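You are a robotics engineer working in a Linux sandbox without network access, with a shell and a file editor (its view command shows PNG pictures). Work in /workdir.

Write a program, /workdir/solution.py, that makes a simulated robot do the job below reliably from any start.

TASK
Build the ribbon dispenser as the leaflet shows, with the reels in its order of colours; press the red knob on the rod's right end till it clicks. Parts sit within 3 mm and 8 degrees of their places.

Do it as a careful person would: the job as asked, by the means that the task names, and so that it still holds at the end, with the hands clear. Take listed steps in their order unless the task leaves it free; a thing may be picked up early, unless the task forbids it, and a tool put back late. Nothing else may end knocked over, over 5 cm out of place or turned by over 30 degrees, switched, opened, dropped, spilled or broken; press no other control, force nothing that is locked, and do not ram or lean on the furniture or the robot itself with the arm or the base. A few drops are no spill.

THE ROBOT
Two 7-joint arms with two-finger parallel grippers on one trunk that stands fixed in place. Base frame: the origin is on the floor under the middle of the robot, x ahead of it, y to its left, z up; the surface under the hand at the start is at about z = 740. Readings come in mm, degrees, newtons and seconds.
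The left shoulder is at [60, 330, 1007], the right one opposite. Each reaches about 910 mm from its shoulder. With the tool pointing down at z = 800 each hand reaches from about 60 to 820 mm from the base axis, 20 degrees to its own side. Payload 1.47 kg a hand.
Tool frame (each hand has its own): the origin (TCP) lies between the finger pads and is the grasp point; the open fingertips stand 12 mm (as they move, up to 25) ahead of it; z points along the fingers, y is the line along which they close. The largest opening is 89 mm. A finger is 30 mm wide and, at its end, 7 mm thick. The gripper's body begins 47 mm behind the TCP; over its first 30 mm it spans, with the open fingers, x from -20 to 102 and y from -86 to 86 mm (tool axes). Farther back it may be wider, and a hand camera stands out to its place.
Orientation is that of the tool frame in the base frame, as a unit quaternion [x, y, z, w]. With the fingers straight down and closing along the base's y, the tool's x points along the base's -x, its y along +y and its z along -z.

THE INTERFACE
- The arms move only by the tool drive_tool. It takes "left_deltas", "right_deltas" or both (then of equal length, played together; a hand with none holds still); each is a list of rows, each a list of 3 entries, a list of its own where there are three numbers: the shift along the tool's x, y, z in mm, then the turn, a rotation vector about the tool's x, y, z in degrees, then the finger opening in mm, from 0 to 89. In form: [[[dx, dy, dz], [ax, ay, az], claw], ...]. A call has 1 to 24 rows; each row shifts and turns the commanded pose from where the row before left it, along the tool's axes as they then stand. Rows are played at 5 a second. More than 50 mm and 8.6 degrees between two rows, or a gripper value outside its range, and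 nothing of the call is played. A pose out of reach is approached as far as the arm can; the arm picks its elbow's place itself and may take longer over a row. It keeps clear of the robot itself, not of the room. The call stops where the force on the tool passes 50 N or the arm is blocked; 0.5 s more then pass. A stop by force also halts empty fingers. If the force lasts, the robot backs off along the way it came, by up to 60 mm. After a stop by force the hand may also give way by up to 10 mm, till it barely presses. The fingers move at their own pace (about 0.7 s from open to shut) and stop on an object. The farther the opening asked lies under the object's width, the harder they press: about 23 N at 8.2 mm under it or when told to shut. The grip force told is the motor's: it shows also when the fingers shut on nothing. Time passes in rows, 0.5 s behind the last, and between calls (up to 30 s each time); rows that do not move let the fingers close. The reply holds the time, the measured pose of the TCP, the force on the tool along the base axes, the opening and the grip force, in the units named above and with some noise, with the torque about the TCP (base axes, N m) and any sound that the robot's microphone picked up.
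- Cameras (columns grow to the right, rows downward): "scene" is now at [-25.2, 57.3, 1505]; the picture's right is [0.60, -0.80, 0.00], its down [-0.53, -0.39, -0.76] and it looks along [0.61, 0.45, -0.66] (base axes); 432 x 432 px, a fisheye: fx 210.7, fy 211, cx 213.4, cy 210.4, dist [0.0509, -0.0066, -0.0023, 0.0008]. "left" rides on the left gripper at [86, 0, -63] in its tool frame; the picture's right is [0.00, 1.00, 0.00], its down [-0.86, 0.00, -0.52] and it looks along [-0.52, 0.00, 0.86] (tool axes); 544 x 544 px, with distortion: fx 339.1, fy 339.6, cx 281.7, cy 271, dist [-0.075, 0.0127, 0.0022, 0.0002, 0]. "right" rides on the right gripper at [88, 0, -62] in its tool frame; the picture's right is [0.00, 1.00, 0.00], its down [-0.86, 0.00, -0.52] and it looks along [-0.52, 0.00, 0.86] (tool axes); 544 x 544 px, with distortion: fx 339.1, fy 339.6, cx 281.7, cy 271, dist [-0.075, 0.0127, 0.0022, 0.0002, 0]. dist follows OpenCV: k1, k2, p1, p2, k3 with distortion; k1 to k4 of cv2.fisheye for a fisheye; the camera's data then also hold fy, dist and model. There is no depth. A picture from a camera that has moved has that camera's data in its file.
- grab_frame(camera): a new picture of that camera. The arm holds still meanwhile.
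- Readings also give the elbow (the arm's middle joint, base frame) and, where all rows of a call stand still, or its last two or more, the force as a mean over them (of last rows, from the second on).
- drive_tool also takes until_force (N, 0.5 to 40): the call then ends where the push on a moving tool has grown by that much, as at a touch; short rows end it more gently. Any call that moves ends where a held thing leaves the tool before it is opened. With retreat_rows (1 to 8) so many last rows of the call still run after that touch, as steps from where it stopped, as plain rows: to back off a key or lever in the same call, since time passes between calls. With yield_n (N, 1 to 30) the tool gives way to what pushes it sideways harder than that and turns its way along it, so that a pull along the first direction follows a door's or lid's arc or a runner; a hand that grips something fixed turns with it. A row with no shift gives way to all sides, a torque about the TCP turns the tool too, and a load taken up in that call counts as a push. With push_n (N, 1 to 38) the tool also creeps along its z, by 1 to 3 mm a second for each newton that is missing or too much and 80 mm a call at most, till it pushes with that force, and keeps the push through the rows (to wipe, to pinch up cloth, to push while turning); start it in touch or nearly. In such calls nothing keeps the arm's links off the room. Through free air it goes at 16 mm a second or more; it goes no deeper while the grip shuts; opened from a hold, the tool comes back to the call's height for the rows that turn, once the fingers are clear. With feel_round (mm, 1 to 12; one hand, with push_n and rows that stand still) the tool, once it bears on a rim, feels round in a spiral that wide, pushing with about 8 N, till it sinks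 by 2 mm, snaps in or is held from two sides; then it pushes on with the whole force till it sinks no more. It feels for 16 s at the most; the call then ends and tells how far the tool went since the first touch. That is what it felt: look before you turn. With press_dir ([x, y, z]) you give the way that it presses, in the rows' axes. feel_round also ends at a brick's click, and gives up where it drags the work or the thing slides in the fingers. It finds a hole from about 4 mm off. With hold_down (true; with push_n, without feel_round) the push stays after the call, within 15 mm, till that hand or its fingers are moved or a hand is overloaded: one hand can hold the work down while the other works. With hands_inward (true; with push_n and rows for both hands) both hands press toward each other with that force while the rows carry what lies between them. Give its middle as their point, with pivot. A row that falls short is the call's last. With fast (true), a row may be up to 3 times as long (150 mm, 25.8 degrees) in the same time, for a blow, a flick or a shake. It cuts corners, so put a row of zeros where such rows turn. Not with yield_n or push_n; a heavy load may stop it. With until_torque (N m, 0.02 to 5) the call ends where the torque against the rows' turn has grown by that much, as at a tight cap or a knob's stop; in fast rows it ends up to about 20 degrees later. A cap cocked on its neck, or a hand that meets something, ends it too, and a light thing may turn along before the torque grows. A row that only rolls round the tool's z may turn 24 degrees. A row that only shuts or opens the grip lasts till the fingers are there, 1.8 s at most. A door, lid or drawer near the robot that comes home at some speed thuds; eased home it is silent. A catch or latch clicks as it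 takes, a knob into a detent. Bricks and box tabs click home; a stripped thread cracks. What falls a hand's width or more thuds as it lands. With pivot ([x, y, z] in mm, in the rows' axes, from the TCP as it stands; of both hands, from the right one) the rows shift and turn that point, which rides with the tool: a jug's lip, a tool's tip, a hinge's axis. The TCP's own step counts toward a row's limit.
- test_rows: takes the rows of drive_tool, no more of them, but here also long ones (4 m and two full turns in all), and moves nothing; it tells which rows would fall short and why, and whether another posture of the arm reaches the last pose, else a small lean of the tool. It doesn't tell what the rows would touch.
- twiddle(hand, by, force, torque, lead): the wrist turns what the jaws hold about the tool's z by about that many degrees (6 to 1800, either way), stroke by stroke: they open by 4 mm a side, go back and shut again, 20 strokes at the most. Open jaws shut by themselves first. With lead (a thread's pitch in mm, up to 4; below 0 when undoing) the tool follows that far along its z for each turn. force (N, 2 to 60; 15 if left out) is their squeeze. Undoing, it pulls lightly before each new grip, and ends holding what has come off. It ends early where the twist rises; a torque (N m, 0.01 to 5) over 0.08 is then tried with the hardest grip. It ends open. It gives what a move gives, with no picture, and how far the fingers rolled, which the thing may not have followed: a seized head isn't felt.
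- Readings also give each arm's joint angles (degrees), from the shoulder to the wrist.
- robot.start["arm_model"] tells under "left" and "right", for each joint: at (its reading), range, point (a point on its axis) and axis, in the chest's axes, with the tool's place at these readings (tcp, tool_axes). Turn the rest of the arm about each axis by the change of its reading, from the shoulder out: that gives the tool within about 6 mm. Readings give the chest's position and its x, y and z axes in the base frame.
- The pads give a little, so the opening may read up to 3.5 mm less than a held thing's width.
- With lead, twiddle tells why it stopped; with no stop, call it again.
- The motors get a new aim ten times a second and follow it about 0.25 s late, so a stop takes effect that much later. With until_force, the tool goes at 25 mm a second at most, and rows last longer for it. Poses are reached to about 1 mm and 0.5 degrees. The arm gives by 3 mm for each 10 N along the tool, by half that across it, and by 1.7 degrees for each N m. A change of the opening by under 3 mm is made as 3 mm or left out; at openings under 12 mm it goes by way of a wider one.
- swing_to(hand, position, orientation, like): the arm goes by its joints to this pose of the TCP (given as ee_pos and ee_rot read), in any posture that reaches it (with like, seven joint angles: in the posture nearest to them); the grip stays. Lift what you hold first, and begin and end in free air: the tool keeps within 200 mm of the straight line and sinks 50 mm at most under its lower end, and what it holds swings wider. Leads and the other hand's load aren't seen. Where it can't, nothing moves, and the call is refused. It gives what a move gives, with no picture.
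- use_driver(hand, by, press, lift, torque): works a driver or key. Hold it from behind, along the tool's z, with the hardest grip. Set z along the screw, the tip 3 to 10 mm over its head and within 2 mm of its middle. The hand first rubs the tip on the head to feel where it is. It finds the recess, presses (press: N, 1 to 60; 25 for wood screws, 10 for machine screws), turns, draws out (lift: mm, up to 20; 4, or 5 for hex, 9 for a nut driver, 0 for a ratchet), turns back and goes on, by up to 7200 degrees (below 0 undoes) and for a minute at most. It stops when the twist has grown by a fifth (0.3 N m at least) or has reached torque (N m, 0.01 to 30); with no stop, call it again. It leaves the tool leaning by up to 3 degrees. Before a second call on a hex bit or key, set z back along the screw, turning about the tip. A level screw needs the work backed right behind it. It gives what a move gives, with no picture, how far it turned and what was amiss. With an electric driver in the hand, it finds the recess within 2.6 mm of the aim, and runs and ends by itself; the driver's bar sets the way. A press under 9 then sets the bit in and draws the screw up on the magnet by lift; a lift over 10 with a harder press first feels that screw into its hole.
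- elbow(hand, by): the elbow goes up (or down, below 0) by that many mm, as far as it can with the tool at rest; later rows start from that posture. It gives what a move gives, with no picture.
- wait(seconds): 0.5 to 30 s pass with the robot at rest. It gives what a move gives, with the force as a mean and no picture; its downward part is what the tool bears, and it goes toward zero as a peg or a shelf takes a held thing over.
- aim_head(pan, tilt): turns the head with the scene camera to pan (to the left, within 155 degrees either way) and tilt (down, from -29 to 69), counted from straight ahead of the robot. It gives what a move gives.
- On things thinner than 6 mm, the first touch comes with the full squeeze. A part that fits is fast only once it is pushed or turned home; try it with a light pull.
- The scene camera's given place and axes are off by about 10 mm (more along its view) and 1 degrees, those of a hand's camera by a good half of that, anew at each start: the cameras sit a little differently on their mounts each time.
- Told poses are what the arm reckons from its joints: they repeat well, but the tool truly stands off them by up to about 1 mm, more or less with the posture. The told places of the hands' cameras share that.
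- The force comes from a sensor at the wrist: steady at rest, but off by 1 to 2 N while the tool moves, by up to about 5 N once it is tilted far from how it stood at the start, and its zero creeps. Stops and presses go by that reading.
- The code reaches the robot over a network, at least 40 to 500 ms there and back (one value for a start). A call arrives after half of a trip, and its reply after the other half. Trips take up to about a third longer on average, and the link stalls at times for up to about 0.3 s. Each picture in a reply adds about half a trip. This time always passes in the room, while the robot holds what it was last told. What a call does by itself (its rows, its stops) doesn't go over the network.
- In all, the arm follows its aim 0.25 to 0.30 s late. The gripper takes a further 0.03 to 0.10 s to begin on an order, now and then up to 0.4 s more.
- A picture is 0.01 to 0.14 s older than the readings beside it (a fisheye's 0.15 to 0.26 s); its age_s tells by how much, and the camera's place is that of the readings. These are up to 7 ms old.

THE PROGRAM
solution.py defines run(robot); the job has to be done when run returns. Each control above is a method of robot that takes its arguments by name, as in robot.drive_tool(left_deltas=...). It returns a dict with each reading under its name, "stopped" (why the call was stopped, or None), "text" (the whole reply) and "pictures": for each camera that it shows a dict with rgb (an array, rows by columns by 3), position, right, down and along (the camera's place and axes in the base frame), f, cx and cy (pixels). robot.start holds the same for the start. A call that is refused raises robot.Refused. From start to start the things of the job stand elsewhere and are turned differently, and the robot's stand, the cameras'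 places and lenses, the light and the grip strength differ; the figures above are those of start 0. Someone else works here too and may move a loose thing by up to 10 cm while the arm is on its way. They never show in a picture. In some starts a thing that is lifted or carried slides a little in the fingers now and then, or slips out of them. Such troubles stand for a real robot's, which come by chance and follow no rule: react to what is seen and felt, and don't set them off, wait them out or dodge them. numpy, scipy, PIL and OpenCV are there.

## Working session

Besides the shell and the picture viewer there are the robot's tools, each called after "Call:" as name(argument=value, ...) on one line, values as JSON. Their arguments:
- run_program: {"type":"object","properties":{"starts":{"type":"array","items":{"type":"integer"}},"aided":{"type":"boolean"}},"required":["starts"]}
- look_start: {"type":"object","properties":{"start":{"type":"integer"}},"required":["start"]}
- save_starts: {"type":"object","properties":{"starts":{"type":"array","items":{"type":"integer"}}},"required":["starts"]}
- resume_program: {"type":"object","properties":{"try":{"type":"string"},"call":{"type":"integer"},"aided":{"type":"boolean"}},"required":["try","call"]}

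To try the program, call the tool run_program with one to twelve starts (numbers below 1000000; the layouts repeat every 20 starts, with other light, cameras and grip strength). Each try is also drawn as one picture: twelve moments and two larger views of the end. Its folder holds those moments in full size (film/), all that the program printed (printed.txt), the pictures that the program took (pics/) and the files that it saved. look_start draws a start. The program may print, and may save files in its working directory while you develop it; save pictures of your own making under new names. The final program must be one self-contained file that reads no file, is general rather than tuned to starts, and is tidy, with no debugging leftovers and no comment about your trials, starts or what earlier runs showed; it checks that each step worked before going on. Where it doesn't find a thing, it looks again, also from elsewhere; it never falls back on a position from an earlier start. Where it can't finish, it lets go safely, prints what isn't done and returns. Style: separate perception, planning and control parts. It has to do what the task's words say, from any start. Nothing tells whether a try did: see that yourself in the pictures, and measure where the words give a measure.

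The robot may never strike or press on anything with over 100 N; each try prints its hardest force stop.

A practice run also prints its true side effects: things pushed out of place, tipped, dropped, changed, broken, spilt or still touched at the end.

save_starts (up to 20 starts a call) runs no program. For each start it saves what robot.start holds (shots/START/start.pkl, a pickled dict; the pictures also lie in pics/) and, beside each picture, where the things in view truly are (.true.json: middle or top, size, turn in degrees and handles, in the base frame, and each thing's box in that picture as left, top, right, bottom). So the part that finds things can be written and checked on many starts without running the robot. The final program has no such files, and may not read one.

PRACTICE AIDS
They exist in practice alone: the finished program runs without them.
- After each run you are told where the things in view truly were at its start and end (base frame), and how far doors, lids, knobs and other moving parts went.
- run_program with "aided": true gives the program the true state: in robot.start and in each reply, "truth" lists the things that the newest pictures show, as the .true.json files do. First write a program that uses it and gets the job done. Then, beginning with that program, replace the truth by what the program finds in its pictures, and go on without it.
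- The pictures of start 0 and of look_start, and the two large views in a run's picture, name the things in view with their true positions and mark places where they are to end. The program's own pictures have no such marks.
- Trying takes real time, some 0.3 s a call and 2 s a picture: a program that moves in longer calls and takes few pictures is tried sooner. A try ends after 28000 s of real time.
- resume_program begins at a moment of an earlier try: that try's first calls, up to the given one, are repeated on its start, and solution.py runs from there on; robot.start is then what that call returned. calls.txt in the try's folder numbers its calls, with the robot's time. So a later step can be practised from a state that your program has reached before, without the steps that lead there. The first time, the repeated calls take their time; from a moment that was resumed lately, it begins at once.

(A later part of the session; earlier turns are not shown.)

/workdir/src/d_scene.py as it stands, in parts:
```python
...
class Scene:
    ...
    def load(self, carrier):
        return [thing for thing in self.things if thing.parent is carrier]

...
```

View /workdir/pics/a.png

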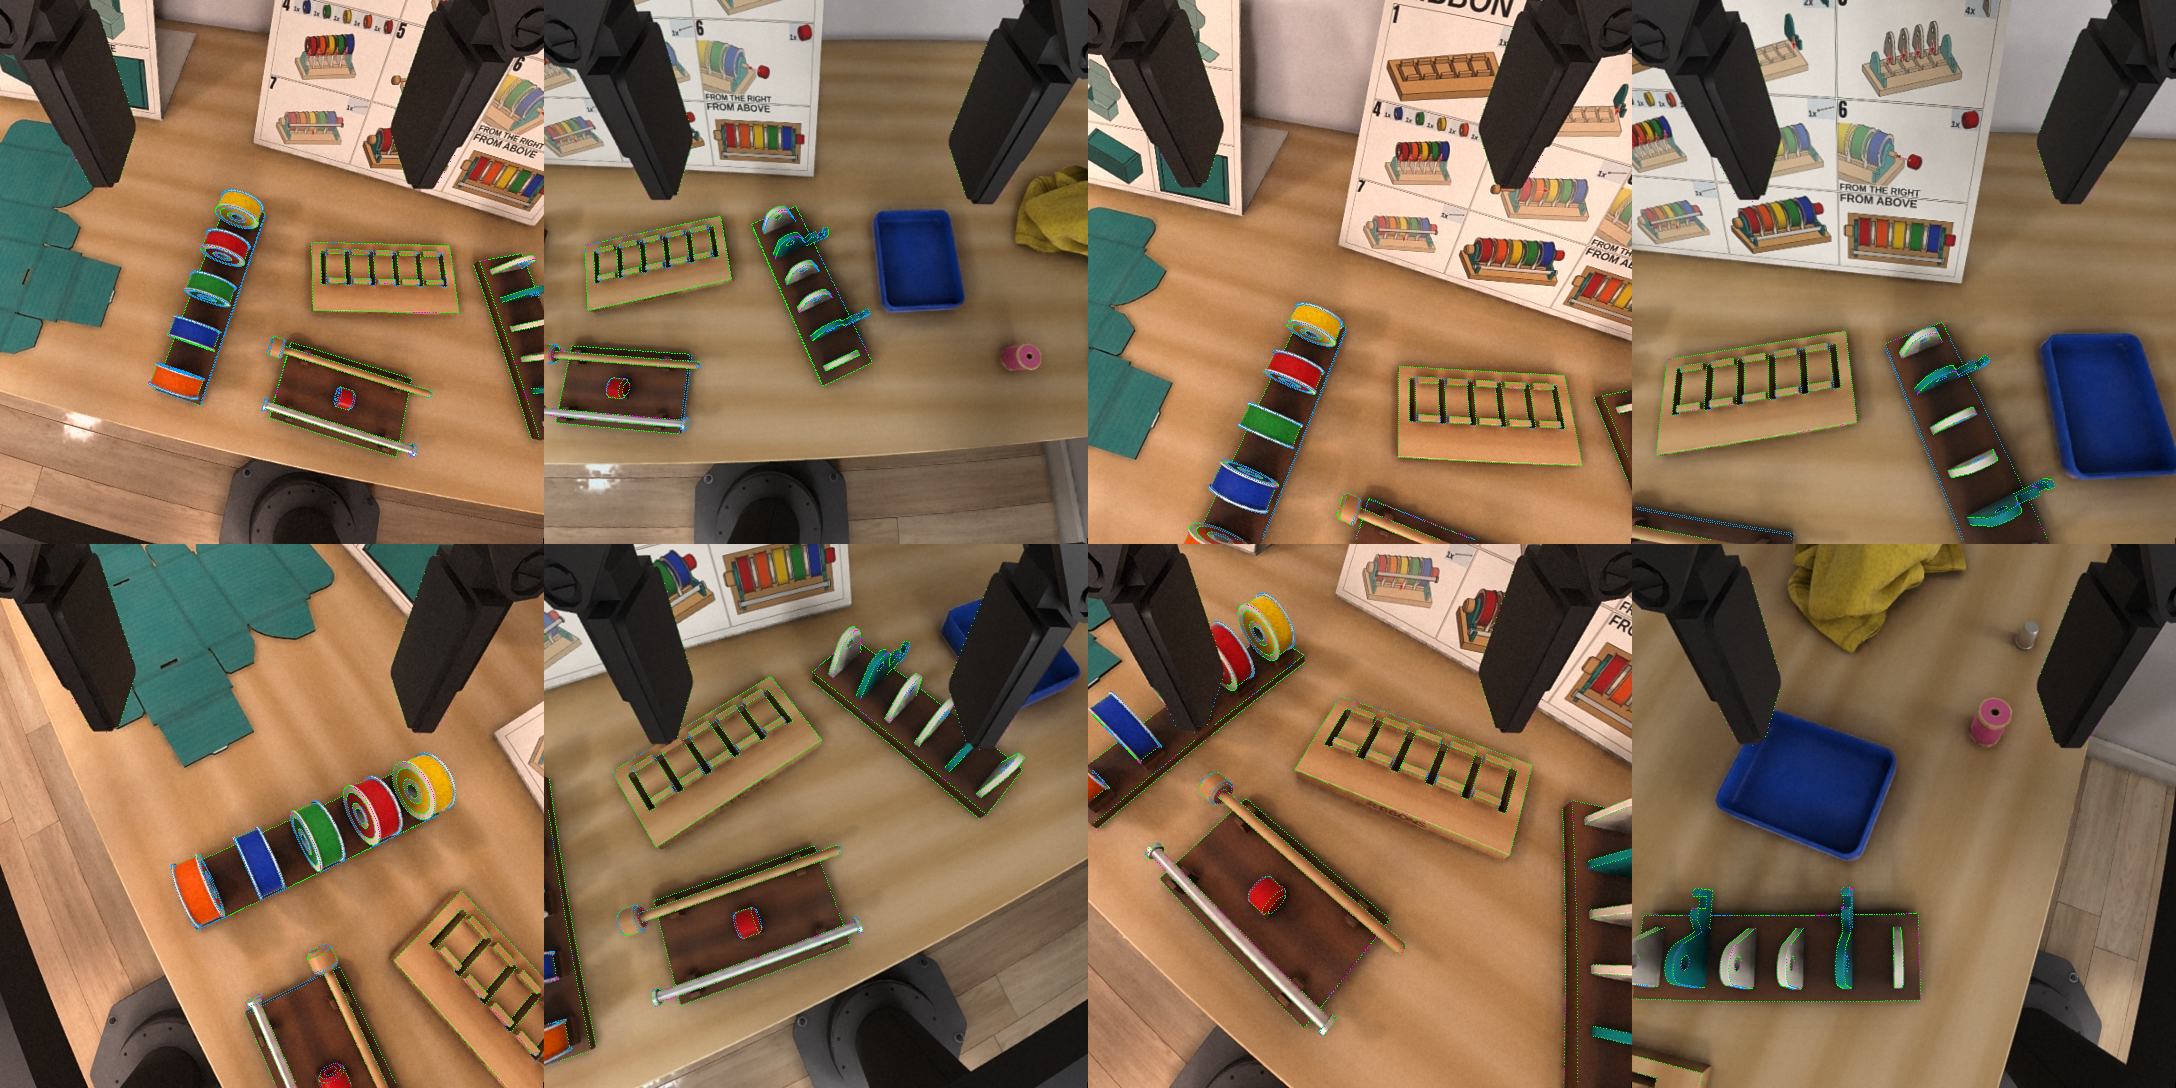

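```bash
cd /workdir; python3 - <<'E'
import pickle,numpy as np
d=pickle.load(open('shots/0/start.pkl','rb'))
m=d['arm_model']['right']
print(m.keys() if isinstance(m,dict) else type(m))
for k,v in m.items():
    if isinstance(v,list) and isinstance(v[0],dict):
        for j in v: print(j)
    else: print(k,v)
for s in range(20):
    d=pickle.load(open(f'shots/{s}/start.pkl','rb')); print(s,d['chest position'],d['left_ee_pos'],d['right_ee_pos'],np.round(d['left_ee_rot'],2),np.round(d['right_ee_rot'],2))
E
grep -n "" runs/006_start1/calls.txt | sed -n '1,30p' | cut -c1-150; cat runs/006_start1/printed.txt | cut -c1-420 | head -12
```

```text
dict_keys(['at', 'range', 'point', 'axis', 'slides', 'tcp', 'tool_axes'])
at [36.49, -9.12, 3.67, 107.38, 0.54, 81.67, -140.13]
range [[-175.0, 175.0], [-116.0, 118.0], [-175.0, 175.0], [-3.0, 181.0], [-175.0, 175.0], [-95.0, 178.0], [-175.0, 175.0]]
point [[60.0, -330.0, 0.0], [60.0, -330.0, 0.0], [22.7, -357.6, 289.3], [62.3, -324.1, 297.6], [329.8, -98.4, 325.0], [329.8, -98.4, 325.0], [388.1, -49.5, 228.0]]
axis [[0.0, 0.0, 1.0], [-0.5947, 0.804, 0.0], [-0.1274, -0.0942, 0.9874], [-0.6442, 0.7648, -0.0101], [0.7578, 0.6364, -0.144], [-0.6432, 0.7657, -0.0007], [0.0011, 0.0, -1.0]]
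slides [False, False, False, False, False, False, False]
tcp [388.3, -49.5, 78.2]
tool_axes [[-1.0, -0.0027, -0.0011], [-0.0027, 1.0, 0.0], [0.0011, 0.0, -1.0]]
0 [0.1, -0.2, 1007.0] [271.3, 670.4, 1031.4] [388.3, -49.5, 1085.3] [0. 1. 0. 0.] [-0.  1.  0.  0.]
1 [0.1, -0.1, 1006.9] [446.5, 252.7, 1021.6] [375.7, -112.0, 1073.8] [0. 1. 0. 0.] [ 0.  1. -0. -0.]
2 [-0.2, 0.1, 1007.3] [424.3, 185.3, 1059.6] [406.3, -220.6, 1088.0] [-0.  1.  0.  0.] [-0.  1. -0.  0.]
3 [0.0, 0.1, 1007.0] [478.9, 248.7, 1018.8] [373.7, -116.1, 1086.1] [-0.  1. -0. -0.] [-0.  1. -0. -0.]
4 [-0.1, -0.0, 1007.0] [442.2, 298.9, 1052.2] [461.1, -38.5, 993.2] [ 0.  1.  0. -0.] [-0.  1.  0.  0.]
5 [-0.2, -0.1, 1007.0] [435.6, 156.7, 997.2] [436.7, -153.6, 1024.8] [0. 1. 0. 0.] [ 0.  1. -0. -0.]
6 [0.1, 0.1, 1007.0] [439.9, 143.2, 1005.9] [458.2, -240.9, 1006.6] [ 0.  1. -0.  0.] [0. 1. 0. 0.]
7 [-0.0, -0.1, 1007.1] [444.7, 126.6, 1004.4] [568.8, -244.8, 979.9] [ 0.  1.  0. -0.] [-0.  1.  0.  0.]
8 [-0.1, 0.1, 1006.9] [380.6, 90.5, 1071.3] [412.3, -210.4, 1058.1] [ 0.  1. -0.  0.] [0. 1. 0. 0.]
9 [0.1, 0.1, 1006.7] [565.7, 226.4, 993.6] [434.8, -234.5, 1088.1] [-0.  1.  0.  0.] [0. 1. 0. 0.]
10 [0.0, -0.1, 1006.9] [465.1, 272.1, 999.4] [438.0, -150.2, 1049.9] [-0.  1.  0.  0.] [0. 1. 0. 0.]
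11 [0.0, -0.0, 1007.1] [388.0, 53.7, 1080.3] [400.5, -231.1, 1087.9] [0. 1. 0. 0.] [-0.  1.  0.  0.]
12 [0.1, -0.0, 1007.1] [406.8, 220.6, 1072.2] [439.6, -144.6, 1036.8] [0. 1. 0. 0.] [-0.  1.  0.  0.]
13 [-0.0, -0.1, 1006.9] [431.7, 167.8, 1070.2] [371.4, -124.3, 1086.7] [-0.  1.  0.  0.] [0. 1. 0. 0.]
14 [0.0, -0.1, 1006.9] [455.4, 84.0, 1022.7] [469.5, -298.5, 999.6] [0. 1. 0. 0.] [-0.  1. -0.  0.]
15 [-0.2, 0.1, 1006.8] [406.4, 221.5, 1071.9] [444.9, -127.5, 978.7] [0. 1. 0. 0.] [0. 1. 0. 0.]
16 [0.1, 0.1, 1006.9] [485.3, 388.4, 1043.4] [386.5, -62.6, 1058.8] [0. 1. 0. 0.] [-0.  1.  0.  0.]
17 [-0.1, 0.1, 1006.9] [410.6, 213.2, 1054.8] [429.6, -171.8, 1022.6] [0. 1. 0. 0.] [-0.  1.  0.  0.]
18 [0.1, 0.1, 1007.0] [411.9, 211.5, 1054.5] [447.9, -204.8, 1085.3] [-0.  1.  0.  0.] [0. 1. 0. 0.]
19 [-0.2, -0.3, 1007.1] [440.0, 268.1, 994.2] [496.0, -84.1, 987.0] [-0.  1.  0.  0.] [0. 1. 0. 0.]
1:1 2.2 s drive_tool
2:2 5.1 s drive_tool
3:3 7.0 s drive_tool
4:4 7.1 s grab_frame
5:5 8.4 s drive_tool
6:6 8.5 s grab_frame
7:7 10.0 s drive_tool
8:8 11.1 s drive_tool
9:9 14.2 s drive_tool
10:10 14.3 s grab_frame
11:11 17.8 s drive_tool
12:12 21.1 s drive_tool
13:13 23.2 s drive_tool
14:14 23.3 s grab_frame
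15:15 24.9 s drive_tool
16:16 25.0 s grab_frame
17:17 27.5 s drive_tool
18:18 27.6 s grab_frame
19:19 29.7 s drive_tool
20:20 32.8 s drive_tool
21:21 35.2 s drive_tool
22:22 36.3 s drive_tool
23:23 36.4 s grab_frame
24:24 39.1 s drive_tool
25:25 39.2 s grab_frame
26:26 40.4 s drive_tool
27:27 42.0 s drive_tool
28:28 42.1 s grab_frame
29:29 44.9 s drive_tool
30:30 46.7 s drive_tool
over t 5.1 p [ 412.6 -140.8  899.5] err [ 0.17 -0.72 -0.5 ] [-0.02  0.32 -0.09] F [-0.2, -0.4, -0.1] M [0.06, -0.03, 0.0] w 21.6 0.0 []
down t 7.0 p [ 411.7 -140.3  796.3] err [-0.73 -0.22  0.3 ] [0.   0.   0.08] F [-0.1, -0.2, -0.1] M [0.03, -0.02, 0.0] w 21.6 0.0 []
grip t 8.4 p [ 411.7 -140.3  796.6] err [-0.73 -0.22  0.6 ] [ 0.01 -0.16  0.08] F [0.1, -0.1, 0.0] M [0.02, 0.02, 0.01] w 6.0 27.1 []
up t 10.0 p [ 412.2 -140.3  830.4] err [-0.23 -0.22  0.4 ] [ 0.01 -0.16  0.08] F [0.1, -0.5, -0.1] M [0.07, 0.01, 0.0] w 6.0 27.7 []
show t 14.2 p [449.6 -20.6 860.2] err [-0.4 -0.6  0.2] [ 0.23 -0.34 -0.  ] F [0.2, -0.4, -0.3] M [0.05, 0.02, 0.0] w 6.0 27.2 []
look t 23.2 p [449.9  51.7 905.8] err [-0.1   0.1  -0.35] [ 0.18  0.15 -0.05] F [-0.4, -0.1, -0.1] M [-0.02, -0.07, 0.07] w 88.8 0.0 []
look t 24.9 p [479.   30.4 917.7] err [-0.08  0.03  0.19] [ 0.11  0.07 -0.07] F [-0.2, -0.1, 0.5] M [0.01, -0.04, 0.02] w 88.8 0.1 []
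look t 27.5 p [422.1  42.4 920. ] err [10.43  7.67 -2.51] [-1.53  4.3   2.43] F [25.8, 5.5, -7.2] M [-0.46, 2.55, 0.41] w 88.8 0.0 []
above t 36.3 p [578.1  -5.7 811.9] err [ 0.41  0.32 -0.1 ] [-0.11 -0.02 -0.24] F [0.0, 0.3, 0.0] M [-0.04, -0.02, 0.0] w 6.0 27.3 []
stopped stopped in row 9 (right hand): the force on the tool changed by as much as was asked; the commanded pose now lies on the row's line, as far along as the tool got
in t 39.1 p [577.7  -6.1 796.2] err [0. 0. 0.] [0. 0. 0.] F [0.4, 0.2, 0.3] M [-0.04, 0.02, 0.0] w 6.0 26.9 []
, tilt: [15.1, 60.6]
```

```bash
cd /workdir; ls runs/005_start1/*.pkl | xargs -n1 basename | tr '\n' ' '; python3 - <<'E'
import pickle,glob,numpy as np,cv2
from PIL import Image
ims=[]
for f in sorted(glob.glob('/workdir/runs/005_start1/rk*.pkl'))[:4]:
    im=pickle.load(open(f,'rb'))['pic']['rgb'][::-1,::-1][130:470,70:480]
    ims.append(cv2.resize((255*(im/255)**.55).astype(np.uint8),None,fx=1.8,fy=1.8,interpolation=cv2.INTER_CUBIC))
while len(ims)<4: ims.append(ims[0]*0)
Image.fromarray(np.vstack([np.hstack(ims[:2]),np.hstack(ims[2:])])).save('/workdir/pics/a.png')
E
```

```text
l0.pkl l1.pkl l2.pkl l3.pkl l4.pkl l5.pkl l6.pkl l7.pkl l8.pkl rb0.pkl rb1.pkl rb2.pkl rb3.pkl rb4.pkl rb5.pkl rb6.pkl rb7.pkl rb8.pkl rk0.pkl rk1.pkl rk2.pkl rk3.pkl rk4.pkl rk5.pkl rp0.pkl rp1.pkl rp2.pkl rp3.pkl rp4.pkl 
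```

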